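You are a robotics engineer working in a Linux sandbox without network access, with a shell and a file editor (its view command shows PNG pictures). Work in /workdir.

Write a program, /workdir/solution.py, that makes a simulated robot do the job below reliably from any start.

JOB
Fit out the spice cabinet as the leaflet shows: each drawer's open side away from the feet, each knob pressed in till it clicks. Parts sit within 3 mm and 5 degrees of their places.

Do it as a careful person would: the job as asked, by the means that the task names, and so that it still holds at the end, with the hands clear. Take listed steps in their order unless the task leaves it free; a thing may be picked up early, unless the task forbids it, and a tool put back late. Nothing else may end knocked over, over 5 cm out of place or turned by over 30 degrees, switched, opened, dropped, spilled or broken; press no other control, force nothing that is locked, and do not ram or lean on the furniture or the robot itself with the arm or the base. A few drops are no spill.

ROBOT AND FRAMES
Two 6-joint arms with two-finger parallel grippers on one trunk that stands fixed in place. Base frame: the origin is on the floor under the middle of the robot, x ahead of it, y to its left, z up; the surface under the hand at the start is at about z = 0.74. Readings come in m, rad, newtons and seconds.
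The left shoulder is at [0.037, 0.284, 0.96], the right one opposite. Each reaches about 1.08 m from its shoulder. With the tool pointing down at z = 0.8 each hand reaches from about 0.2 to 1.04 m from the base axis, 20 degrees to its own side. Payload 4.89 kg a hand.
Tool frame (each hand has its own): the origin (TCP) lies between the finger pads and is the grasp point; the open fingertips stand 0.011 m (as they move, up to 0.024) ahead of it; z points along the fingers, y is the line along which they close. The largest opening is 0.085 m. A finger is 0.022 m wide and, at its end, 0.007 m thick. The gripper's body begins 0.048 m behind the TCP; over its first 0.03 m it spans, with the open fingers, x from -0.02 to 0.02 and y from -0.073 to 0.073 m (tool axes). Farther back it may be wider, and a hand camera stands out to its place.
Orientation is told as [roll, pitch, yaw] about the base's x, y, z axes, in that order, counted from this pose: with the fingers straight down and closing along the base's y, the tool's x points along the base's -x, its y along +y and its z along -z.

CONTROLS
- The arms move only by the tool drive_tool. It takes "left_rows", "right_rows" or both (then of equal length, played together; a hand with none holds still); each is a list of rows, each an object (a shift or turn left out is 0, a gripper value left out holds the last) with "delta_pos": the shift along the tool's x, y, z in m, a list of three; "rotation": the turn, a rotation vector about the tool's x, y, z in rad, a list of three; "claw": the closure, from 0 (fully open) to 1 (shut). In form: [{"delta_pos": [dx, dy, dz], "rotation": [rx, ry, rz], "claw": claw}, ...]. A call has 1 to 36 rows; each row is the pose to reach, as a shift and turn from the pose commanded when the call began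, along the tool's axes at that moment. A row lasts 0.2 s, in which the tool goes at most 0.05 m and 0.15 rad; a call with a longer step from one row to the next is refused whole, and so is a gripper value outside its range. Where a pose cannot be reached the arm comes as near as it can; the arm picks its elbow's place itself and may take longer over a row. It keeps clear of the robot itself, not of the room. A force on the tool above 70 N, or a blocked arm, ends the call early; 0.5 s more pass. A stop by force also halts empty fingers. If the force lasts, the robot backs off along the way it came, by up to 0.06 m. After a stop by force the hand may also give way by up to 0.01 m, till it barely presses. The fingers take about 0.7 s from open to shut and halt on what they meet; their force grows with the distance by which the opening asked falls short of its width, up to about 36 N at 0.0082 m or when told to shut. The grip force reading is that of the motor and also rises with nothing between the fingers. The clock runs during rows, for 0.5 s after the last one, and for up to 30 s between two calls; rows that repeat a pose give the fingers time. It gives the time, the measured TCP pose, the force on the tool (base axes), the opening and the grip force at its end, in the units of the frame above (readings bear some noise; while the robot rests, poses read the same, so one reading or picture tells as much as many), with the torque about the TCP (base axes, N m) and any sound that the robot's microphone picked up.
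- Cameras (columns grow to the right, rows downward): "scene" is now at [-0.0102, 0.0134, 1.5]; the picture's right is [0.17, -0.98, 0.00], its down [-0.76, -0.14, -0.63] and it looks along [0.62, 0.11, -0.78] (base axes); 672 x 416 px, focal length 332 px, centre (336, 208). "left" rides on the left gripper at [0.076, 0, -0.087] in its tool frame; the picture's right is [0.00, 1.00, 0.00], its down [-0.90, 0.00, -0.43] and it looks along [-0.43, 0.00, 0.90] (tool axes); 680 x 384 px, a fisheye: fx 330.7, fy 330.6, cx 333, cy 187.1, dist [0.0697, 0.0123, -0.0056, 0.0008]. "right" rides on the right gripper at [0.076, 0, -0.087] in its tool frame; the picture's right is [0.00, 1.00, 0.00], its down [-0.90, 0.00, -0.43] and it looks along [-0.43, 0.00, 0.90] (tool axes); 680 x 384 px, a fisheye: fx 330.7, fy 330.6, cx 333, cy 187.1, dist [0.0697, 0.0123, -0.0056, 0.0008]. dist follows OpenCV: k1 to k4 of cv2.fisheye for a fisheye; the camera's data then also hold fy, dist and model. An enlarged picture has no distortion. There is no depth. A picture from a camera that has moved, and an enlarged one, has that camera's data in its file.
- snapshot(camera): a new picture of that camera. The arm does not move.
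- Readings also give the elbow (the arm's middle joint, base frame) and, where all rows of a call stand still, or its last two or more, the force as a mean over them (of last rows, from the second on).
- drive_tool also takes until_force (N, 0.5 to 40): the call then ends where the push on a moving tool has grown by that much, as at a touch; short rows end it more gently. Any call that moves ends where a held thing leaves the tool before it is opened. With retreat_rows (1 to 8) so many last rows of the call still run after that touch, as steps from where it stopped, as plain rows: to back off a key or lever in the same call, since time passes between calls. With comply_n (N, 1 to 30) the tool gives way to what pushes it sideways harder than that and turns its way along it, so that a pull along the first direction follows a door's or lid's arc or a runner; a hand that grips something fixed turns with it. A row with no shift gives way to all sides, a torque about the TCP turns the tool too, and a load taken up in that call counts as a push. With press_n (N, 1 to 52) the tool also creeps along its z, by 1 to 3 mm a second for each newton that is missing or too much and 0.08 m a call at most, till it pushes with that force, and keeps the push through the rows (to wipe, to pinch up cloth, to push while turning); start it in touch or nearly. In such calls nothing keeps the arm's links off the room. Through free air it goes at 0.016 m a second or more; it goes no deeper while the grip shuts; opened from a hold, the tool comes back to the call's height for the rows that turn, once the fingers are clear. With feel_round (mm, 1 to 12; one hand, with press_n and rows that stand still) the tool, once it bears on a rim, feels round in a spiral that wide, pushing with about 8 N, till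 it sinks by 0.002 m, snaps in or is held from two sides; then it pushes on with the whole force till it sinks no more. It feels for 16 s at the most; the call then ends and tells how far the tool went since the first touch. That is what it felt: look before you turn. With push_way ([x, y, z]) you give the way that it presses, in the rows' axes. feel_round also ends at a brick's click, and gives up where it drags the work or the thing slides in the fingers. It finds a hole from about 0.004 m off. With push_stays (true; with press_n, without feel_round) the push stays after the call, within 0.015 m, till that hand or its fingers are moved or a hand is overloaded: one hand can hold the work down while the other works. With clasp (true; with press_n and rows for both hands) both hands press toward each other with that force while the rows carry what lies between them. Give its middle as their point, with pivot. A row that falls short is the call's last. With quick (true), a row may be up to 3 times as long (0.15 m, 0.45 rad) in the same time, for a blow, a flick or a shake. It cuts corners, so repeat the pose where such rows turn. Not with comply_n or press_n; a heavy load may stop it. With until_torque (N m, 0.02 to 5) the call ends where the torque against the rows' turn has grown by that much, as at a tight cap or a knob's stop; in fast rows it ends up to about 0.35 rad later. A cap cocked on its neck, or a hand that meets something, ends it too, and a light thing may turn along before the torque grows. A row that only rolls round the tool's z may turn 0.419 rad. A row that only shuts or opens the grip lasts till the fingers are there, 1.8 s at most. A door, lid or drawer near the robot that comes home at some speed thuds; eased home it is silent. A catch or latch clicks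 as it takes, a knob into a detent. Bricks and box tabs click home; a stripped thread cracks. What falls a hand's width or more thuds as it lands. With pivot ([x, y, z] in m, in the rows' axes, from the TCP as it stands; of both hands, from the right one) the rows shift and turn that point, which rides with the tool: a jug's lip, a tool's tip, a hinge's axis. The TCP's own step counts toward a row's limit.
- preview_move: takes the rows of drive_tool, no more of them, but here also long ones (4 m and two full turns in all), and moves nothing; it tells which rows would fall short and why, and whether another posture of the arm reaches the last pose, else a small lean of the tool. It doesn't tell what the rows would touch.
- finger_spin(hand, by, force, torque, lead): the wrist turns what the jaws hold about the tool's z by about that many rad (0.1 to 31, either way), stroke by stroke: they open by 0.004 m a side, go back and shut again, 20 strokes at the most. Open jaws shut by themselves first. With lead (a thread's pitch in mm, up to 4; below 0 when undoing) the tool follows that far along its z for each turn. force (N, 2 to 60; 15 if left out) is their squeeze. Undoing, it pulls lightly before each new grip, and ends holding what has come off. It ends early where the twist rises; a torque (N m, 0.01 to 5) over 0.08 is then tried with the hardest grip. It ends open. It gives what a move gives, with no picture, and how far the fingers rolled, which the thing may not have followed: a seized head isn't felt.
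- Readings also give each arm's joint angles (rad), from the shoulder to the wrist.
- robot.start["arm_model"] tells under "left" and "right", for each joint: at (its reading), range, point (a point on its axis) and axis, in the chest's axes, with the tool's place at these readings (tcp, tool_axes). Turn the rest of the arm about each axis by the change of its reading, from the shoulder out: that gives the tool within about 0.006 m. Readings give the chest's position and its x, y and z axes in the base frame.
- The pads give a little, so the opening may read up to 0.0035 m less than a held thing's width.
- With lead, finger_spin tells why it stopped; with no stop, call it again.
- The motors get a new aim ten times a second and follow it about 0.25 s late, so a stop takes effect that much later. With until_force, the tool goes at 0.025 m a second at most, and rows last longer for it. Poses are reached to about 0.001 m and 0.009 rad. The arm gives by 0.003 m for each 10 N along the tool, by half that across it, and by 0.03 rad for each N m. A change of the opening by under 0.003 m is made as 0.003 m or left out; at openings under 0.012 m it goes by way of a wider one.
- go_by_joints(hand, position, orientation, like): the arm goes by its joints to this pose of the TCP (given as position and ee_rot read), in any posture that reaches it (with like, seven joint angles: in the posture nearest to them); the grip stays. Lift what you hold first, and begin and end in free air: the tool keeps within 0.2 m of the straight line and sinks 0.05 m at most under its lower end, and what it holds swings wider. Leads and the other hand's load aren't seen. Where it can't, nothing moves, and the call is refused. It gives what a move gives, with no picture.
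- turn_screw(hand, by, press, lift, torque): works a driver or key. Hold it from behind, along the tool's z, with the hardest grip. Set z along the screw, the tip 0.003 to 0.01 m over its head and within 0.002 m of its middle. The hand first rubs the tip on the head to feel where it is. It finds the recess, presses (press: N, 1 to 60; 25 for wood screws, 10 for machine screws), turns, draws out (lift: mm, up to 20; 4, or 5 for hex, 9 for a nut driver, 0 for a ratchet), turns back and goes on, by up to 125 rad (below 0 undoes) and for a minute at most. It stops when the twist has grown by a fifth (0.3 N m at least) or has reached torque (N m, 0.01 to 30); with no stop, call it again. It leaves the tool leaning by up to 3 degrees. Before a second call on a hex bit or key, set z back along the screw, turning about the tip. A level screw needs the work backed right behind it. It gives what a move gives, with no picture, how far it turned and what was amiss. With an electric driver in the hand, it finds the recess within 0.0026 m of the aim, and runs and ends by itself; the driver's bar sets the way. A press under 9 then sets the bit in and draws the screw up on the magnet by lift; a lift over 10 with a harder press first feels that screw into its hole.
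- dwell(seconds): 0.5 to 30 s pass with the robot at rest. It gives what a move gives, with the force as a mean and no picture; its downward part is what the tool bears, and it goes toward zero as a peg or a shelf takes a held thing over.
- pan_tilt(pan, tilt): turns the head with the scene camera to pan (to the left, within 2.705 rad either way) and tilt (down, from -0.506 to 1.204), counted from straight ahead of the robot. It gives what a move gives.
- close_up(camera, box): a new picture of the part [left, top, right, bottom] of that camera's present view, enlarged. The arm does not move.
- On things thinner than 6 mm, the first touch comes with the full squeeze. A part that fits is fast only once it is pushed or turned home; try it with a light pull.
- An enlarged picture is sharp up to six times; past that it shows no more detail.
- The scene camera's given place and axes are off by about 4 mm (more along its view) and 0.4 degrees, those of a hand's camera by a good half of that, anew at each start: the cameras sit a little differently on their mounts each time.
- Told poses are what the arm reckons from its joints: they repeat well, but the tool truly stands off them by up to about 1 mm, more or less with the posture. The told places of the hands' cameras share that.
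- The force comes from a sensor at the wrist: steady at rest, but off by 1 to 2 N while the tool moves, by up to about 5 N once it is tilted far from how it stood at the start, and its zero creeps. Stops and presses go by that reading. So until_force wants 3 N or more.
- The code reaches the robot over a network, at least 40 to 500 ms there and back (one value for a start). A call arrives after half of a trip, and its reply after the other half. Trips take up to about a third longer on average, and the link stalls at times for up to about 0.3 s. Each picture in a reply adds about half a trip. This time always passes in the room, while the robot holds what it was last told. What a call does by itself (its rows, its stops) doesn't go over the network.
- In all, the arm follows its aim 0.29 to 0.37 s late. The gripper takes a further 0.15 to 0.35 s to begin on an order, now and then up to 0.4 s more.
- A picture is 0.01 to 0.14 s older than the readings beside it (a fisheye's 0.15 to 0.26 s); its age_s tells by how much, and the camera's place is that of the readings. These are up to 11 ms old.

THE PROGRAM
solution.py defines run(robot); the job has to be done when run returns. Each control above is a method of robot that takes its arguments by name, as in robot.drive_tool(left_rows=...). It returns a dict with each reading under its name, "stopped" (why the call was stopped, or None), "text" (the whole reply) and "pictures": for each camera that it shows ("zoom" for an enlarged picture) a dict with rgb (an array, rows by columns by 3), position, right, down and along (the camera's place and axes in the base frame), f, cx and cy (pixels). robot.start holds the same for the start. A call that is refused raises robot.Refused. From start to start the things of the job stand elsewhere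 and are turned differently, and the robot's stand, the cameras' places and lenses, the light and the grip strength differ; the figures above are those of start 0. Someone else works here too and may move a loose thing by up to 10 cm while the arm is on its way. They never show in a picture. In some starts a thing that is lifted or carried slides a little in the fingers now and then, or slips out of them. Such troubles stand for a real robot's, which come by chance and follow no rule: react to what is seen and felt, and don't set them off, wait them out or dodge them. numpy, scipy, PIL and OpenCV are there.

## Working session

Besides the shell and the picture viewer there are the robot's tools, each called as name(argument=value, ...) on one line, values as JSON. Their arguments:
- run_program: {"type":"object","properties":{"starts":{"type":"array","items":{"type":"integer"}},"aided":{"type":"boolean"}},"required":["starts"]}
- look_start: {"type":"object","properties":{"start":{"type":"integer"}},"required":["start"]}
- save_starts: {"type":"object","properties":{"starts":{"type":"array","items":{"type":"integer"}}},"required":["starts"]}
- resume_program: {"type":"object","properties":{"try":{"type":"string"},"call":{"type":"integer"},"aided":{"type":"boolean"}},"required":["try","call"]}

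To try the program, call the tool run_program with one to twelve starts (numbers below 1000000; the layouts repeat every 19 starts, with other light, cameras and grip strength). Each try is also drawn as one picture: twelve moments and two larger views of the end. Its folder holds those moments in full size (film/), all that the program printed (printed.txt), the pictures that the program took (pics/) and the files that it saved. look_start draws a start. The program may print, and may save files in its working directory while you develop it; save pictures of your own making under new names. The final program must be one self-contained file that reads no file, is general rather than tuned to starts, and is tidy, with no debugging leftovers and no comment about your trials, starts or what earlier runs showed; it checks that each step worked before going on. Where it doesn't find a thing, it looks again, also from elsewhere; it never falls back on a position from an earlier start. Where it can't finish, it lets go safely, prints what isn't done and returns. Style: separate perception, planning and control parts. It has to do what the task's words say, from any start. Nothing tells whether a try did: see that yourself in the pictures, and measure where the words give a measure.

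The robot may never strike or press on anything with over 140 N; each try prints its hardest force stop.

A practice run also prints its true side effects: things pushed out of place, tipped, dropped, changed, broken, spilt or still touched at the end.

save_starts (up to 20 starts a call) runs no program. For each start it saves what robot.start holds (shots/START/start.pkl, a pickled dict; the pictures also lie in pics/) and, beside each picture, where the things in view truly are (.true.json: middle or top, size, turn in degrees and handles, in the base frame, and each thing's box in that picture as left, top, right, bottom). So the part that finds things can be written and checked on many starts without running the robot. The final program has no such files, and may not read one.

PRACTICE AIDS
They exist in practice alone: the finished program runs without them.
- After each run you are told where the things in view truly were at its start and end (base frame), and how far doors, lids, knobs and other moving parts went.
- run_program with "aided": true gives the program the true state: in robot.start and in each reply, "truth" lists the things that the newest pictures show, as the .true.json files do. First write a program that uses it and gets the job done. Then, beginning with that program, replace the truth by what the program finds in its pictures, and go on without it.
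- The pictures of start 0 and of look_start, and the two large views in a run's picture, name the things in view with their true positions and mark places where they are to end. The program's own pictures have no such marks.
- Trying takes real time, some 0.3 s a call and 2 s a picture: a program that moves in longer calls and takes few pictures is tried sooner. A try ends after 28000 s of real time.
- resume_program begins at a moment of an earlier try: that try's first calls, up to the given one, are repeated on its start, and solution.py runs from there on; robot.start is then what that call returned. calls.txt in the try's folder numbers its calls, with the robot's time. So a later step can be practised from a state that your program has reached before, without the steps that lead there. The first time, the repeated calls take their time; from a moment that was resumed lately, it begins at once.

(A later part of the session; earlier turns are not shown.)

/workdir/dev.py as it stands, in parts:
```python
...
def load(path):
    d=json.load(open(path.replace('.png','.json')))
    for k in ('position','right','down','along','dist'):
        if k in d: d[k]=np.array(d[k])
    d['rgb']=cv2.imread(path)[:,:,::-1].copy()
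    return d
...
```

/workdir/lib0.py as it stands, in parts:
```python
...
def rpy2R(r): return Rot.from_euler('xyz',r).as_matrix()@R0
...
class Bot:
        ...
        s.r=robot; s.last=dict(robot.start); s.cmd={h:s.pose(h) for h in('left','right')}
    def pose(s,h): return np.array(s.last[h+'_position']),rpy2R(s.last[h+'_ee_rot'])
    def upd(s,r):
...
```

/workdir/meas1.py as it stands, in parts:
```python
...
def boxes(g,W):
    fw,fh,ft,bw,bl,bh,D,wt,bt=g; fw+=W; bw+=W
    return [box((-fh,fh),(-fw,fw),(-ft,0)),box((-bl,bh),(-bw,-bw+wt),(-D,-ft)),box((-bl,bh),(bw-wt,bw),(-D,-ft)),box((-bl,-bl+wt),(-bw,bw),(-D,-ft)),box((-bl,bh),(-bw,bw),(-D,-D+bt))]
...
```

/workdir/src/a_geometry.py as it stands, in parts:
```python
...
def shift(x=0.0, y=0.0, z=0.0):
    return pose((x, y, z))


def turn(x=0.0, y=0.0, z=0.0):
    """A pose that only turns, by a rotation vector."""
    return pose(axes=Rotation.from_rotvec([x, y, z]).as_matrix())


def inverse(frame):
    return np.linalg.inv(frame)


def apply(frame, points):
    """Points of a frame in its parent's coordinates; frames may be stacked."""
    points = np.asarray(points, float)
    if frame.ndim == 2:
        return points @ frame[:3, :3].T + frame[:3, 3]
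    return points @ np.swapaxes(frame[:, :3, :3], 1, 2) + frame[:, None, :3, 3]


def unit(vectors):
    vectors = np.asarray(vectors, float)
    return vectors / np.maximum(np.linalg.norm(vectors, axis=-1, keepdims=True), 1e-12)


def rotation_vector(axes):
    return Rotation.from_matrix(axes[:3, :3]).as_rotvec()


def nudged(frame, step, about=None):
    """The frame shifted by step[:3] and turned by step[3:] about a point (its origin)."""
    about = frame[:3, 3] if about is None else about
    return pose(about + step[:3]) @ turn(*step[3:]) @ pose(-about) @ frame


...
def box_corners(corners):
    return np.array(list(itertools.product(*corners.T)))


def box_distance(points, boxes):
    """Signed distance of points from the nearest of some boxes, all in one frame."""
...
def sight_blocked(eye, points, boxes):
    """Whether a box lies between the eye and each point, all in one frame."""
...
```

```bash
cd /workdir; cat > src/b_models.py <<'EOF'


# ======================================================================================
# Models of the parts and of the hand (sizes in millimetres)
# ======================================================================================

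TABLE_HEIGHT = 0.74
MAT_THICKNESS = 9 * MM
CARCASS_DEPTH = 76 * MM
OTHER, RED, WOOD, BLUE, WHITE, GREY, DARK = range(7)


def box_edges(corners, bevel, faces="xXyYzZ"):
    """Edges of a box that border one of the named faces (capitals are the high sides)."""
    edges = []
    for (first, high1), (second, high2) in itertools.combinations(
            itertools.product(range(3), (0, 1)), 2):
        named = ("xX", "yY", "zZ")[first][high1] in faces or ("xX", "yY", "zZ")[second][high2] in faces
        if first == second or not named:
            continue
        ends = corners.copy()
        ends[:, first], ends[:, second] = corners[high1, first], corners[high2, second]
        edges.append((ends[0], ends[1], np.eye(3)[first] * (2 * high1 - 1),
                      np.eye(3)[second] * (2 * high2 - 1), bevel * MM))
    return edges


def top_outline(corners_xy, height, bevel):
    """Edges of a level face along a path that has the face on its left."""
    points = np.array([(x, y, height) for x, y in corners_xy], float) * MM
    return [(start, end, UP, unit(np.cross(end - start, UP)), bevel * MM)
            for start, end in zip(points, points[1:])]


def notched(start, end, notches, width, depth):
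    """Path from start toward end with notches to its left, at offsets from its middle."""
    start, end = np.array(start, float), np.array(end, float)
    along = unit(end - start)
    left = np.array([-along[1], along[0]])
    path = [start]
    for offset in sorted(notches):
        middle = (start + end) / 2 + offset * along
        path += [middle + side * along * width / 2 + deep * left * depth
                 for side, deep in ((-1, 0), (-1, 1), (1, 1), (1, 0))]
    return path


def ring(radius, height, count, outward=1):
    """Short edges round a circle in a level face."""
    angles = np.linspace(0, 2 * np.pi, count + 1)[::outward]
    return top_outline(np.c_[np.cos(angles), np.sin(angles)] * radius, height, 0.0)


class Shape:
    """A rigid thing made of coloured boxes, with the edges that show in a picture."""

    def __init__(self, name, blocks, edges, spacing, spins=(0,), walls=None):
        self.name = name
        self.boxes = np.array([corners for corners, _ in blocks])
        self.walls = self.boxes if walls is None else np.array(walls)
        self.colour = blocks[0][1]
        self.spins = [turn(z=spin * DEG) for spin in spins]
        self.corners = np.concatenate([box_corners(corners) for corners in self.boxes])
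        self.middle = (self.corners.min(0) + self.corners.max(0)) / 2
        self.radius = np.linalg.norm(self.corners - self.middle, axis=1).max()
        self._sample_surface(blocks, spacing * MM)
        self._sample_edges(edges, spacing * MM / 3)

    def _sample_surface(self, blocks, spacing):
        rows = []
        for (corners, colour), axis, high in itertools.product(blocks, range(3), (0, 1)):
            size = corners[1] - corners[0]
            counts = np.maximum(np.round(size / spacing), 1).astype(int)
            counts[axis] = 1
            cells = (np.indices(counts).reshape(3, -1).T + 0.5) / counts
            cells[:, axis] = high
            normal = np.eye(3)[axis] * (2 * high - 1)
            area = np.prod(np.delete(size / counts, axis))
            rows += [(*point, *normal, area, colour) for point in corners[0] + cells * size
                     if box_distance(point + 0.1 * MM * normal, self.boxes) > 0]
        rows = np.array(rows)
        self.points, self.normals = rows[:, :3], rows[:, 3:6]
        self.areas, self.colours = rows[:, 6], rows[:, 7].astype(int)

    def _sample_edges(self, edges, spacing):
        rows = []
        for start, end, first, second, bevel in edges:
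            length = np.linalg.norm(end - start)
            count = max(1, int(round(length / spacing)))
            margin = min(1.5 * MM, 0.3 * length) / length
            for share in margin + (1 - 2 * margin) * (np.arange(count) + 0.5) / count:
                axis_point = start + share * (end - start) - bevel * (first + second)
                rows.append((*axis_point, *unit(end - start), *first, *second, bevel))
        self.edges = np.array(rows)

    def hides(self, eye, points):
        return sight_blocked(eye, points, self.walls)

    def outline(self, eye):
        """Edge points seen from the eye, their directions and how unsharp each one is."""
        centres, directions, first, second, bevel = np.split(self.edges, [3, 6, 9, 12], axis=1)
        sight = unit(eye - centres)
        faces_seen = ((first * sight).sum(1) > 0).astype(int) + ((second * sight).sum(1) > 0)
        between = unit(first + second)
        grazing = unit(np.cross(directions, sight))
        grazing *= np.sign((grazing * between).sum(1))[:, None]
        crease = (faces_seen == 2)[:, None]
        points = centres + bevel * np.where(crease, between, grazing)
        lifted = centres + bevel * (first + second) + 0.2 * MM * between
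        seen = (faces_seen > 0) & ~self.hides(eye, lifted)
        return points[seen], directions[seen], (bevel * np.where(crease, 0.5, 0.1))[seen, 0]


class Knob(Shape):
    """A turned knob; its origin is under the collar and z runs from the peg to the head."""

    PROFILE = np.array([(0, -8), (2, -8), (2.9, -7), (2.9, 0), (7.5, 0), (7.5, 2), (4.9, 5.2),
                        (5.5, 8.2), (10.5, 11.4), (10.5, 19.1), (9.1, 20.2), (5.2, 21.6),
                        (0, 22.1)]) * MM
    GRIP_HEIGHT = 15.3 * MM

    def __init__(self):
        super().__init__("knob", [(box((-10, 10), (-10, 10), (0, 22)), WHITE),
                                  (box((-3, 3), (-3, 3), (-8, 0)), WOOD)], [], 4)
        steps = np.diff(self.PROFILE, axis=0)
        self.slopes = unit(steps[:, ::-1] * [1, -1])
        self.corners = np.concatenate([self._circle(*vertex, 12) for vertex in self.PROFILE[[1, 4, 8, 9, 11]]])
        rows = []
        for start, step, slope in zip(self.PROFILE, steps, self.slopes):
            bands = int(np.ceil(np.linalg.norm(step) / (3 * MM)))
            for radius, height in start + step * (np.arange(bands)[:, None] + 0.5) / bands:
                count = max(4, int(radius / (0.8 * MM)))
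                area = 2 * np.pi * radius * np.linalg.norm(step) / (bands * count)
                rows += [(*point, *normal, area, WHITE if height >= 0 else WOOD) for point, normal
                         in zip(self._circle(radius, height, count), self._circle(*slope, count))]
        rows = np.array(rows)
        self.points, self.normals = rows[:, :3], rows[:, 3:6]
        self.areas, self.colours = rows[:, 6], rows[:, 7].astype(int)

    @staticmethod
    def _circle(radius, height, count, start=0.0):
        angles = start + np.arange(count) * 2 * np.pi / count
        return np.c_[radius * np.cos(angles), radius * np.sin(angles), np.full(count, height)]

    def hides(self, eye, points):
        heights = self.PROFILE[1:, 1] + np.arange(len(self.PROFILE) - 1) * 1e-9
        marched = points[..., None, :] + (unit(eye - points)[..., None, :]
                                          * np.arange(1, 26, 2)[:, None] * MM)
        allowed = np.interp(marched[..., 2], heights, self.PROFILE[1:, 0], left=0, right=0)
        return (np.hypot(marched[..., 0], marched[..., 1]) < allowed - 0.05 * MM).any(-1)

    def outline(self, eye):
        bearing, distance = np.arctan2(eye[1], eye[0]), np.hypot(eye[0], eye[1])
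        points, directions = [], []
        for start, end, (outward, upward) in zip(self.PROFILE, self.PROFILE[1:], self.slopes):
            count = int(np.linalg.norm(end - start) / (0.7 * MM))
            cosine = (start[0] - upward * (eye[2] - start[1]) / max(outward, 1e-6)) / distance
            if abs(cosine) < 1 and count:
                for angle in bearing + np.array([-1, 1]) * np.arccos(cosine):
                    low, high = self._circle(*start, 1, angle), self._circle(*end, 1, angle)
                    points.append(low + (high - low) * (np.arange(count)[:, None] + 1) / (count + 1))
                    directions.append(np.repeat(unit(high - low), count, axis=0))
        for vertex, before, after in zip(self.PROFILE[1:-1], self.slopes, self.slopes[1:]):
            if before[0] * after[1] - before[1] * after[0] > 0:
                count = int(vertex[0] / (0.2 * MM))
                circle = self._circle(*vertex, count)
                facing = [(self._circle(*slope, count) * (eye - circle)).sum(1) > 0
                          for slope in (before, after)]
                rim = circle[facing[0] != facing[1]]
                points.append(rim)
                directions.append(unit(np.cross(UP, rim)))
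        points, directions = np.concatenate(points), np.concatenate(directions)
        seen = ~self.hides(eye, points)
        return points[seen], directions[seen], np.zeros(seen.sum())


def make_carcass():
    """Origin in the middle of the rim; x runs from the feet to the cornice."""
    blocks = [box((-91, 91), (-106, 106), (-76, -70)), box((-91, -79), (-106, 106), (-70, 0)),
              box((79, 91), (-106, 106), (-70, 0)), box((-79, 79), (93, 106), (-70, 0)),
              box((-79, 79), (-106, -93), (-70, 0)), box((91, 105), (-117, 117), (-76, 10)),
              box((-103, -91), (74, 98), (-72, -2)), box((-103, -91), (-98, -74), (-72, -2))]
    inside = (notched((79, 93), (79, -93), (-32, 32), 6.8, 3)
              + notched((79, -93), (-79, -93), (-28, 28), 10.8, 4) + [(-79, -93)]
              + notched((-79, 93), (79, 93), (-28, 28), 10.8, 4) + [(79, 93)])
    outside = [(90, 106), (-91, 106), (-91, -106), (90, -106)]
    edges = top_outline(inside, 0, 0.5) + top_outline(outside, 0, 0.5)
    walls = [corners - [[0, 0, 0], [0, 0, 0.3 * MM]] for corners in blocks]
    return Shape("carcass", [(corners, RED) for corners in blocks], edges, 14,
                 spins=(0, 90, 180, 270), walls=walls)


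def make_shelf(name, toward_cornice, toward_feet):
    """Origin in the middle; x runs through the thickness, toward the cornice."""
    solid = box((-5, 5), (-96.6, 96.6), (-35, 35))
    path = (notched((5, -96.6), (5, 96.6), toward_cornice, 6.8, 3) + [(5, 96.6)]
            + notched((-5, 96.6), (-5, -96.6), toward_feet, 6.8, 3) + [(-5, -96.6), (5, -96.6)])
    edges = top_outline(path, 35, 0.5)
    edges += [edge for edge in box_edges(solid, 0.5, "zyY") if min(edge[0][2], edge[1][2]) < 0]
    return Shape(name, [(solid, RED)], edges, 9, spins=(0, 180),
                 walls=[solid - [[0, 0, 0], [0, 0, 0.3 * MM]]])


def make_partition():
    solid = box((-25.6, 25.6), (-3, 3), (-35, 35))
    return Shape("partition", [(solid, RED)], box_edges(solid, 1.3), 6)


def make_drawer(name, width):
    """Origin at the knob's hole in the front; x points to the open side."""
    half = width / 2
    front = box((-25.4, 25.4), (-half - 1.8, half + 1.8), (-9, 0))
    body = box((-22.4, 22.4), (-half, half), (-77, -9))
    sides = [box((-22.4, 22.4), (side * (half - 4), side * half), (-77, -9)) for side in (-1, 1)]
    back = box((-22.4, 22.4), (-half, half), (-77, -72))
    bottom = box((-22.4, -18.4), (-half, half), (-77, -9))
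    edges = box_edges(front, 1.1) + ring(3.4, -0.3, 14, outward=-1)
    for start, end, first, second, _ in box_edges(body, 0):
        if min(start[2], end[2]) < -10 * MM:
            edges.append((start, end, first, second, (0.4 if start[2] != end[2] else 3.0) * MM))
    across, ahead = np.eye(3)[1], np.eye(3)[0]
    for side in (-1, 1):
        ends = np.array([(22.4, side * (half - 4), z) for z in (-72, -9)]) * MM
        edges.append((*ends, ahead, -side * across, 0.4 * MM))
    edges.append((*np.array([(22.4, side * (half - 4), -72) for side in (-1, 1)]) * MM,
                  ahead, UP, 0.4 * MM))
    return Shape(name, [(front, BLUE), (body, WOOD)], edges, 8 + width / 40,
                 spins=(0, 180, 90, 270) if width < 70 else (0, 180),
                 walls=[front - [[0, 0, 0], [0, 0, 0.5 * MM]], back, bottom] + sides)


def make_slab(name, colour, size, spacing):
    """A plain board with its origin in the middle of its top face."""
    solid = box((-size[0] / 2, size[0] / 2), (-size[1] / 2, size[1] / 2), (-size[2], 0))
    return Shape(name, [(solid, colour)], box_edges(solid, 0.2, "Z"), spacing)


CARCASS = make_carcass()
LOWER_SHELF = make_shelf("one-groove shelf", (0,), ())
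UPPER_SHELF = make_shelf("three-groove shelf", (-32, 32), (0,))
PARTITION = make_partition()
SMALL_DRAWER = make_drawer("small drawer", 56.8)
MEDIUM_DRAWER = make_drawer("medium drawer", 88.8)
LONG_DRAWER = make_drawer("long drawer", 184.8)
KNOB = Knob()
MAT = make_slab("mat", GREY, (340, 810, 9), 40)
RACK = make_slab("rack", WOOD, (22, 255, 10), 10)
LEAFLET = make_slab("leaflet", WHITE, (297, 420, 3), 25)
LEAFLET_SLOPE = 68 * DEG
SHELVES = (LOWER_SHELF, UPPER_SHELF)
DRAWERS = (SMALL_DRAWER, MEDIUM_DRAWER, LONG_DRAWER)

# The blocks on the mat that keep a board standing, in that board's frame.
HOLDERS = {shape: np.array([box((-13, 13), (side * 65, side * 76), (-35, -24)) for side in (-1, 1)])
           for shape in SHELVES}
HOLDERS[PARTITION] = np.array([box((side * 10, side * 22), (-11, 11), (-35, -24)) for side in (-1, 1)])

# The leaflet's layout, in the carcass's frame.
SHELF_PLACES = [(LOWER_SHELF, shift(-28 * MM, 0, -35 * MM)), (UPPER_SHELF, shift(28 * MM, 0, -35 * MM))]
PARTITION_PLACES = [(PARTITION, shift(x * MM, y * MM, -35 * MM)) for x, y in ((0, 0), (56, -32), (56, 32))]
DRAWER_PLACES = [(shape, shift(x * MM, y * MM, 9 * MM)) for shape, x, y in (
    (LONG_DRAWER, -56, 0), (SMALL_DRAWER, 56, -64), (SMALL_DRAWER, 56, 64), (SMALL_DRAWER, 56, 0),
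    (MEDIUM_DRAWER, 0, -48), (MEDIUM_DRAWER, 0, 48))]

FULL_OPENING = 0.085
CAMERA_ON_TOOL = pose((0.076, 0, -0.087), np.array([(0, 1, 0), (-0.9028, 0, -0.43), (-0.43, 0, 0.9028)]).T)


def fingertip(gap):
    """How far the fingertips stand ahead of the TCP; the fingers swing forward as they shut."""
    return min(0.024, np.sqrt(0.0571 ** 2 - (0.0376 - (FULL_OPENING - gap) / 2) ** 2) - 0.032)


def finger_boxes(gap):
    """Boxes round the pads, fingers and knuckles, in the tool's frame."""
    inner, tip = gap / 2 / MM, fingertip(gap) / MM
    return np.array([box((-wide, wide), (side * (inner + near), side * (inner + far)), (tip - back, tip - front))
                     for side in (-1, 1) for wide, near, far, front, back in (
                         (11.5, 0, 7, 0, 38), (11.5, 0, 14, 5, 45), (20, -2, 33, 40, 62), (20, -20, 50, 58, 110))])


def hand_spheres(gap):
    """Spheres that cover the hand, in the tool's frame: x, y, z, radius, and 1 on the pads."""
    inner, tip = gap / 2 / MM, fingertip(gap) / MM
    spheres = []
    for side in (-1, 1):
        spheres += [(x, side * (inner + y), tip, 0, 1) for x in (-10.5, -5, 0, 5, 10.5) for y in (0, 6.5)]
        spheres += [(x, side * (inner + 3.3), tip - z, 3.3, 1) for x in (-8.3, 0, 8.3) for z in (3.3, 10, 18, 26, 34)]
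        spheres += [(x, side * (inner + 9.5), tip - z, 4.2, 1) for x in (-7.5, 0, 7.5) for z in (10, 18, 27, 36)]
        knuckle = np.array([inner + 25, tip - 50])
        elbow = np.array([55 + 0.25 * inner, -67 - 0.62 * inner])
        joint, root = np.array([inner + 8, tip - 46]), np.array([13, -77])
        for share in (0, 0.33, 0.67, 1):
            y, z = knuckle + share * (elbow - knuckle)
            spheres += [(x, side * y, z, 8.5, 0) for x in (-7, 7)]
        for share in (0, 0.3, 0.6):
            y, z = joint + share * (root - joint)
            spheres += [(x, side * y, z, 7, 0) for x in (-13.5, 0, 13.5)]
        spheres += [(0, side * 12, -69, 21, 0), (0, side * 26, -84, 20, 0)]
        spheres += [(x, side * 9, z, 13, 0) for x, z in ((-49, -89), (-49, -107), (76, -95), (84, -91), (86, -102))]
    spheres += [(0, 0, z, 41, 0) for z in (-118, -145, -172, -200)] + [(50, 0, -115, 12, 0), (65, 0, -108, 12, 0)]
    return np.array(spheres) * [MM, MM, MM, MM, 1]
EOF
cat > src/c_perception.py <<'EOF'


# ======================================================================================
# Perception
# ======================================================================================

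RANDOM = np.random.default_rng(0)


class Thing:
    """A shape at a pose; boxes, if given, stand in for the shape as an obstacle."""

    def __init__(self, shape, frame, boxes=None):
        self.shape, self.frame = shape, frame
        self.boxes = shape.boxes if boxes is None else boxes

    @property
    def middle(self):
        return apply(self.frame, self.shape.middle)

    def distance(self, points):
        return box_distance(apply(inverse(self.frame), points), self.boxes)

    def blocks(self, eye, points):
        back = inverse(self.frame)
        return sight_blocked(apply(back, eye), apply(back, points), self.boxes)


def chroma(rgb):
    """Logarithms of red over green and of green over blue."""
    return -np.diff(np.log(rgb.astype(np.float32) + 4), axis=-1)


class Mount:
    """What has been learnt of one camera: how it sits in its mount, and the colour of grey."""

    def __init__(self):
        self.error = np.zeros(6)
        self.grey = np.array([-0.02, 0.1])


class View:
    """An undistorted picture, with the tool's pose and opening if a hand carries the camera."""

    def __init__(self, picture, mount, tool=None, gap=None):
        self.rgb, self.mount, self.tool, self.gap = picture["rgb"], mount, tool, gap
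        axes = np.stack([picture[name] for name in ("right", "down", "along")], axis=1)
        self.told = pose(picture["position"], Rotation.from_matrix(axes).as_matrix())
        self.focal = picture["f"]
        self.centre = np.array([picture["cx"], picture["cy"]]) - 0.5
        self.size = np.array(self.rgb.shape[1::-1])
        self.correction = np.eye(4)
        smooth = cv2.GaussianBlur(self.rgb.astype(np.float32), (0, 0), 0.9)
        red, green, blue = cv2.split(np.log(smooth + 14))
        self.contrast = cv2.merge([green, 2 * (red - green), 1.4 * (green - blue)])
        self._labels = None

    @property
    def camera(self):
        axes = self.told[:3, :3]
        step = np.r_[axes @ self.mount.error[:3], axes @ self.mount.error[3:]]
        return self.correction @ nudged(self.told, step)

    @property
    def eye(self):
        return self.camera[:3, 3]

    def project(self, points):
        camera = self.camera
        local = (points - camera[:3, 3]) @ camera[:3, :3]
        depth = np.maximum(local[..., 2], 1e-6)
        return self.centre + self.focal * local[..., :2] / depth[..., None], depth

    def rays(self, pixels):
        flat = (np.asarray(pixels, float) - self.centre) / self.focal
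        return unit(np.concatenate([flat, np.ones(flat.shape[:-1] + (1,))], -1)) @ self.camera[:3, :3].T

    def on_level(self, pixels, height):
        """Where the rays of some pixels meet a level plane."""
        rays, eye = self.rays(pixels), self.eye
        return eye + rays * (height - eye[2]) / np.minimum(rays[..., 2:], -1e-3)

    def inside(self, pixels, margin=0):
        return ((pixels >= margin) & (pixels <= self.size - 1 - margin)).all(-1)

    def hidden(self, points, things=()):
        """Whether the hand's own fingers or one of the things is in front of each point."""
        eye = self.eye
        blocked = np.zeros(points.shape[:-1], bool)
        if self.tool is not None:
            back = inverse(self.correction @ self.tool)
            fingers = finger_boxes(self.gap) + np.array([[-1], [1]]) * [0.7 * MM, 0.3 * MM, 0.7 * MM]
            blocked |= sight_blocked(apply(back, eye), apply(back, points), fingers)
        short = points + unit(eye - points) * 1.5 * MM
        for thing in things:
            blocked |= thing.blocks(eye, short)
        return blocked

    @property
    def labels(self):
        """The colour class of each pixel."""
        if self._labels is None:
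            smooth = cv2.GaussianBlur(self.rgb.astype(np.float32), (0, 0), 1.3)
            redness, yellowness = np.moveaxis(chroma(smooth) - self.mount.grey, -1, 0)
            labels = np.full(redness.shape, OTHER, np.uint8)
            labels[(np.abs(redness - 0.03) < 0.15) & (np.abs(yellowness) < 0.19)] = GREY
            labels[(redness > 0.16) & (yellowness > 0.2)] = WOOD
            labels[(redness > 0.36 + 0.12 * yellowness) & (yellowness > 0.1)] = RED
            labels[(redness < -0.2) & (yellowness < -0.06)] = BLUE
            labels[(labels == GREY) & self._stands_out(smooth[..., 0], labels == GREY)] = WHITE
            labels[(smooth.max(-1) < 26) & (labels != BLUE)] = DARK
            self._labels = labels
        return self._labels

    def _stands_out(self, brightness, neutral):
        """Neutral patches of a knob's size that are brighter than what lies round them."""
        distance = (self.eye[2] - TABLE_HEIGHT) / max(0.5, -self.camera[2, 2])
        shrink = min(1.0, distance / self.focal / (1.5 * MM))
        small = cv2.resize(np.where(neutral, brightness, 0.7 * brightness), None, fx=shrink, fy=shrink,
                           interpolation=cv2.INTER_AREA)
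        width = int(32 * MM * self.focal * shrink / distance) | 1
        disc = cv2.getStructuringElement(cv2.MORPH_ELLIPSE, (width, width))
        ground = cv2.morphologyEx(small, cv2.MORPH_OPEN, disc)
        return brightness > 1.3 * cv2.resize(ground, tuple(self.size)) + 4


# ---- Fitting a shape's edges ----------------------------------------------------------

class EdgeProbe:
    """The contrast across each edge point that a view should show of a shape at a pose."""

    def __init__(self, view, shape, frame, reach, things=()):
        eye = view.eye
        points, directions, self.blur = shape.outline(apply(inverse(frame), eye))
        points, directions = apply(frame, points), directions @ frame[:3, :3].T
        pixels, depth = view.project(points)
        slant = np.linalg.norm(np.cross(directions, unit(points - eye)), axis=1)
        keep = view.inside(pixels, 5) & (slant > 0.25) & ~view.hidden(points, things)
        self.points, directions, pixels, self.blur = points[keep], directions[keep], pixels[keep], self.blur[keep]
        self.across = unit(np.cross(directions, self.points - eye))
        self.pixel = np.median(depth[keep]) / view.focal if keep.any() else MM
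        reach = max(reach, 2.5 * self.pixel)
        count = int(min(np.ceil(reach / (0.5 * self.pixel)), 60))
        self.offsets = np.linspace(-reach, reach, 2 * count + 1)
        self.strength = np.zeros((len(self.points), len(self.offsets)))
        if keep.any():
            self._measure(view, pixels, directions, 0.5 * max(2 * self.pixel, reach / count))

    def _measure(self, view, pixels, directions, half_step):
        along = unit(view.project(self.points + 0.1 * MM * directions)[0] - pixels)
        sideways = (view.project(self.points + 0.1 * MM * self.across)[0] - pixels) / (0.1 * MM)

        def sample(offsets):
            line = pixels[:, None] + sideways[:, None] * offsets[None, :, None]
            return sum(cv2.remap(view.contrast, (line + along[:, None] * run).astype(np.float32), None,
                                 cv2.INTER_LINEAR, borderMode=cv2.BORDER_REPLICATE)
                       for run in (-3, -1.5, 0, 1.5, 3)) / 5

        self.strength = np.linalg.norm(sample(self.offsets + half_step) - sample(self.offsets - half_step), axis=2)

    def jacobian(self, about):
        """How far each point moves across its edge for a shift and a turn about a point."""
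        return np.c_[self.across, np.cross(self.points - about, self.across)]

    def peaks(self):
        """Offset to the picture's edge at each point, and whether there is one."""
        strength, rows = self.strength, np.arange(len(self.points))
        is_peak = (strength[:, 1:-1] >= strength[:, :-2]) & (strength[:, 1:-1] > strength[:, 2:])
        nearness = np.exp(-0.7 * (self.offsets[1:-1] / self.offsets[-1]) ** 2)
        merit = strength[:, 1:-1] * nearness * is_peak
        best = merit.argmax(1) + 1
        before, peak, after = (strength[rows, best + step] for step in (-1, 0, 1))
        fraction = np.clip(0.5 * (before - after) / np.minimum(before - 2 * peak + after, -1e-9), -1, 1)
        return (self.offsets[best] + fraction * (self.offsets[1] - self.offsets[0]),
                merit[rows, best - 1] > 0.045)

    def agreement(self):
        """Whether the picture has an edge right at each point."""
        offsets, found = self.peaks()
        return found & (np.abs(offsets) < 0.25 * MM + 0.8 * self.pixel + self.blur)


def robust_step(jacobian, offsets, scatter, spread, away, cutoff):
    """Least-squares step that ignores stray edges and stays near a prior that lies `away` back."""
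    step = np.zeros(jacobian.shape[1])
    prior = np.diag(1 / np.square(spread))
    for _ in range(6):
        weights = 1 / (1 + ((offsets - jacobian @ step) / cutoff) ** 2) / (3 * scatter) ** 2
        weighted = jacobian.T * weights
        step = np.linalg.solve(weighted @ jacobian + prior, weighted @ offsets - prior @ away)
    return step


def snap(shape, frame, views, spread, things=()):
    """Search all round a pose for the one whose edges lie on the strongest contrast."""
    reach = min(2.5 * (max(spread[:3]) + 0.5 * shape.radius * max(spread[3:])), 30 * MM)
    about = apply(frame, shape.middle)
    probes = [EdgeProbe(view, shape, frame, reach, things) for view in views]
    steps = np.zeros((1, 6))
    for scale in (1, 0.45, 0.2, 0.1):
        trials = steps[RANDOM.integers(len(steps), size=1500)] + RANDOM.normal(size=(1500, 6)) * spread * scale
        steps = np.r_[steps, trials]
        scores = np.zeros(len(steps))
        for probe in probes:
            if len(probe.points):
                pitch = probe.offsets[1] - probe.offsets[0]
                width = 2 * int(0.12 * reach * scale / pitch) + 1
                merit = cv2.dilate(np.tanh(probe.strength / 0.2).astype(np.float32), np.ones((1, width)))
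                merit = cv2.blur(merit, (width, 1))
                index = np.round((steps @ probe.jacobian(about).T - probe.offsets[0]) / pitch).astype(int)
                scores += merit[np.arange(len(merit)), index.clip(0, merit.shape[1] - 1)].sum(1)
        steps = steps[np.argsort(-scores)[:25]]
    return nudged(frame, steps[0], about)


def spreads(position, angle):
    """Expected errors of a pose along and about the base's axes, from millimetres and degrees."""
    return np.maximum(np.r_[np.broadcast_to(position, 3) * MM, np.broadcast_to(angle, 3) * DEG], 1e-7)


def fit(shape, frame, views, spread, things=(), search=True):
    """Pose near the given one at which the shape's edges meet those in the views."""
    start, about = frame, apply(frame, shape.middle)
    if search:
        frame = snap(shape, frame, views, spread, things)
    for reach in np.array([2.0, 1.4, 1.0, 0.7, 0.7]) * MM:
        centre = apply(frame, shape.middle)
        rows = []
        for view in views:
            probe = EdgeProbe(view, shape, frame, reach, things)
            offsets, found = probe.peaks()
            scatter = 0.04 * MM + 0.25 * probe.pixel + 0.5 * probe.blur
            rows.append(np.c_[probe.jacobian(centre), offsets, scatter][found])
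        rows = np.concatenate(rows)
        away = np.r_[centre - about, rotation_vector(frame @ inverse(start))]
        step = robust_step(rows[:, :6], rows[:, 6], rows[:, 7], spread, away, reach / 4 + rows[:, 7])
        frame = nudged(frame, step, centre)
    return frame


def support(shape, frame, views, things=()):
    """Share of the shape's visible edges that the views show at this pose."""
    agreed = np.concatenate([EdgeProbe(view, shape, frame, 1.2 * MM, things).agreement() for view in views])
    return agreed.sum() / max(len(agreed), 30)


def calibrate(views, carcass, carcass_spread, mount_spread):
    """Fit a camera's mount and the carcass's pose to views from several sides; return that pose."""
    mount, start = views[0].mount, carcass
    rough = [fit(CARCASS, carcass, [view], spreads(5, (0.3, 0.3, 0.7))) for view in views]
    spread = np.r_[carcass_spread, mount_spread]
    for round_, reach in enumerate(np.array([1.0, 2.0, 1.4, 1.0, 0.8, 0.8]) * MM):
        rows = []
        for view, own in zip(views, rough):
            seen_at = own if round_ == 0 else carcass
            probe = EdgeProbe(view, CARCASS, seen_at, reach)
            offsets, found = probe.peaks()
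            offsets += ((probe.points - apply(carcass @ inverse(seen_at), probe.points)) * probe.across).sum(1)
            by_camera = -probe.jacobian(view.eye) @ np.kron(np.eye(2), view.told[:3, :3])
            scatter = 0.1 * MM + 0.25 * probe.pixel + 0.5 * probe.blur
            rows.append(np.c_[probe.jacobian(carcass[:3, 3]), by_camera, offsets, scatter][found])
        rows = np.concatenate(rows)
        away = np.r_[carcass[:3, 3] - start[:3, 3], rotation_vector(carcass @ inverse(start)), mount.error]
        cutoff = 2 * MM if round_ == 0 else reach / 3 + rows[:, 13]
        step = robust_step(rows[:, :12], rows[:, 12], rows[:, 13], spread, away, cutoff)
        carcass = nudged(carcass, step[:6])
        mount.error = mount.error + step[6:]
    return carcass


def learn_grey(view, carcass):
    """Take the camera's colour cast from the mat round the carcass."""
    angles = np.linspace(0, 2 * np.pi, 200)
    around = np.concatenate([np.c_[np.cos(angles), np.sin(angles), 0 * angles] * radius for radius in (0.15, 0.18)])
    pixels = view.project(apply(carcass, around - CARCASS_DEPTH * UP))[0]
    column, row = pixels[view.inside(pixels)].astype(int).T
    colours = cv2.blur(view.rgb, (5, 5))[row, column]
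    tints = chroma(colours)
    neutral = (np.abs(tints - view.mount.grey).max(1) < 0.2) & (colours.min(1) > 35)
    if neutral.sum() > 15:
        view.mount.grey = np.median(tints[neutral], axis=0)


# ---- Finding a shape by its colours ---------------------------------------------------

def colour_merits(view, shape, near, things):
    """Half-size maps of how well each pixel speaks for each colour class of a shape near a point."""
    labels = view.labels[::2, ::2]
    coarse = np.stack(np.meshgrid(*(np.arange(2, size, 6) for size in view.size)), -1)
    rays, eye = view.rays(coarse), view.eye

    def enlarged(mask):
        return cv2.resize(mask.astype(np.uint8), labels.shape[::-1], interpolation=cv2.INTER_NEAREST) > 0

    in_front = view.hidden(eye + rays * max(0.02, np.linalg.norm(near - eye) - min(shape.radius, 0.03)), things)
    merits = np.zeros((DARK,) + labels.shape, np.float32)
    for colour in set(shape.colours):
        alike = [thing for thing in things if thing.shape.colour == colour or thing.shape is LEAFLET]
        explained = enlarged(view.hidden(eye + 2 * rays, alike))
        reward = 0.3 if colour == WOOD != shape.colour else np.where(explained, 0.3, 1.0)
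        merit = np.where(labels == colour, reward, -1.0)
        merit[(labels == DARK) | enlarged(in_front)] = 0
        if colour == WHITE:
            merit[(labels == GREY) & (merit < 0)] = -0.5
        merits[colour] = cv2.GaussianBlur(merit.astype(np.float32), (0, 0), 1.0)
    return merits


def colour_scores(shape, frames, views, merits):
    """How well the shape's surface, at each of many poses, covers pixels of its colours."""
    scores = np.zeros(len(frames))
    points = apply(frames, shape.points)
    for view, merit in zip(views, merits):
        eyes = np.einsum("nji,nj->ni", frames[:, :3, :3], view.eye - frames[:, :3, 3])[:, None]
        facing = np.maximum((unit(eyes - shape.points) * shape.normals).sum(-1), 0)
        if len(set(shape.colours)) > 1:
            facing *= ~sight_blocked(eyes, shape.points + 0.5 * MM * shape.normals,
                                     shape.boxes[:1] if shape is KNOB else shape.boxes
                                     ) | (shape is KNOB) & (shape.colours == WHITE)
        pixels, depth = view.project(points)
        column, row = np.moveaxis(np.clip(pixels, 0, view.size - 2).astype(int) // 2, -1, 0)
        nearness = (np.linalg.norm(view.eye - points.mean((0, 1))) / depth.clip(0.05)) ** 2
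        scores += (merit[shape.colours, row, column] * view.inside(pixels) * facing * nearness) @ shape.areas
    return scores / len(views)


def rested(shape, frames, low, high):
    """The poses moved up or down, as little as may be, till the shape's foot is between two heights."""
    foot = apply(frames, shape.corners)[..., 2].min(1)
    frames = frames.copy()
    frames[:, 2, 3] += np.clip(foot, low, high) - foot
    return frames


def guesses(shape, near, scatter, count, attitudes=None):
    """Random poses round a point: turned any way, or any way about the vertical from given attitudes."""
    frames = np.tile(np.eye(4), (count, 1, 1))
    if attitudes is None:
        frames[:, :3, :3] = Rotation.from_quat(RANDOM.normal(size=(count, 4))).as_matrix()
    else:
        spins = Rotation.from_rotvec(np.outer(RANDOM.uniform(-np.pi, np.pi, count), UP)).as_matrix()
        frames[:, :3, :3] = spins @ np.array(attitudes)[RANDOM.integers(len(attitudes), size=count), :3, :3]
    anchor = shape.boxes[0].mean(0)
    frames[:, :3, 3] = near + RANDOM.normal(size=(count, 3)) * scatter - frames[:, :3, :3] @ anchor
    return frames


def same_pose(shape, first, second, tolerance):
    """Whether two poses put the shape's main block in the same room, however it is turned over."""
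    corners = box_corners(shape.boxes[0]) if shape is not KNOB else np.outer([-8 * MM, 22 * MM], UP)
    corners = np.r_[corners, [shape.middle]]
    gaps = np.linalg.norm(apply(first, corners)[:, None] - apply(second, corners), axis=-1)
    return gaps.min(1).max() < tolerance


def colour_search(shape, frames, views, things, heights, spread, keep=3):
    """Improve the best of many poses by ever smaller random steps; return the best distinct ones."""
    near = apply(frames, shape.boxes[:1].mean(1)).mean((0, 1))
    merits = [colour_merits(view, shape, near, things) for view in views]

    def scored(trials):
        trials = rested(shape, trials, *heights)
        scores = np.concatenate([colour_scores(shape, part, views, merits)
                                 for part in np.array_split(trials, 1 + len(trials) // 500)])
        return trials, scores

    frames, scores = scored(frames)
    for lines, tries, scale in ((100, 8, 1), (50, 10, 0.7), (25, 14, 0.5), (25, 10, 0.35), (12, 20, 0.2), (12, 20, 0.12)):
        order = np.argsort(-scores)[:lines]
        frames, scores = frames[order], scores[order]
        steps = RANDOM.normal(size=(len(frames) * tries, 6)) * spread * scale
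        trials = np.repeat(frames, tries, axis=0)
        anchors = apply(trials, shape.boxes[:1].mean(1))[:, 0]
        turns = Rotation.from_rotvec(steps[:, 3:]).as_matrix()
        trials[:, :3, 3] = anchors + steps[:, :3] + np.einsum("nij,nj->ni", turns, trials[:, :3, 3] - anchors)
        trials[:, :3, :3] = turns @ trials[:, :3, :3]
        trials, trial_scores = scored(trials)
        best = trial_scores.reshape(-1, tries).argmax(1) + np.arange(len(frames)) * tries
        better = trial_scores[best] > scores
        frames[better], scores[better] = trials[best[better]], trial_scores[best[better]]
    distinct = []
    for index in np.argsort(-scores):
        if len(distinct) < keep and not any(
                same_pose(shape, frames[index], frames[other], 0.12 * shape.radius + 2 * MM) for other in distinct):
            distinct.append(index)
    return [(frames[index], scores[index]) for index in distinct]
EOF
cat > build.sh <<'EOF'
#!/bin/bash
cd /workdir; cat src/[a-z]_*.py > core.py; cp core.py solution.py
if [ -n "$1" ]; then cat dbg.py $1 >> solution.py; fi
EOF
chmod +x build.sh; touch dbg.py; ./build.sh; cat > t_cal.py <<'EOF'
from core import *
import pickle,time
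from lib0 import rpy2R
L=pickle.load(open('runs/005_start0/log.pkl','rb'))
def mk(l,m): 
    h=l['hand']; return View(l['pic'],m,pose(l['last'][h+'_position'],rpy2R(l['last'][h+'_ee_rot'])),l['last'][h+'_finger_gap'])
M={}
for h in HANDS:
    for sel in (range(13),[0,1,4,9,5,10],[0,2,6,11,10,5],[1,4,9]):
        m=Mount(); Vs=[mk(l,m) for l in L if l['tag']=='carcass' and l['hand']==h]; Vs=[Vs[i] for i in sel]
        t=time.time()
        C=calibrate(Vs,shift(0.583,0.047,0.826),spreads(10,(0.05,0.05,2)),spreads(4,0.4))
        print(h,np.round(C[:3,3]*1000,2),np.round(rotation_vector(C)*1000,2),np.round(m.error*1000,2),round(support(CARCASS,C,Vs),2),round(time.time()-t,1))
        if len(sel)==13: M[h]=m; learn_grey(Vs[7],C); print(m.grey)
pickle.dump(M,open('tmp/M0.pkl','wb'))
EOF
python3 t_cal.py
```

```text
left [580.69  49.73 825.27] [0.71 1.1  1.47] [-0.71 -0.02 -5.08  3.8  -1.02  0.79] 1.0 0.8
[0.01941824 0.15123105]
left [580.74  49.76 824.59] [ 0.32  0.46 -0.21] [-0.96 -0.68 -4.43  2.   -0.13  2.52] 1.0 0.3
left [580.6   49.73 825.18] [0.83 0.34 7.25] [-0.77 -0.46 -4.97  2.48 -0.89 -4.69] 0.99 0.4
left [580.76  49.72 824.72] [0.24 0.39 0.04] [-0.84 -0.54 -4.59  2.3  -0.54  1.96] 1.0 0.2
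right [579.04  49.73 824.78] [0.04 0.05 4.22] [ 1.79  1.59  3.49  2.39 -1.84  0.73] 1.0 0.7
[0.03834379 0.1315527 ]
right [579.04  49.62 824.83] [ 0.25 -0.06  7.82] [ 1.2   1.45  3.4   1.72  0.06 -2.44] 1.0 0.4
right [579.02  49.7  824.53] [ 0.33 -0.28 14.04] [ 0.7   1.37  3.7   1.71  1.71 -8.5 ] 1.0 0.4
right [578.96  49.53 825.21] [-0.11  0.03 11.09] [ 1.21  1.68  3.06  2.38  0.16 -5.91] 0.99 0.2
```

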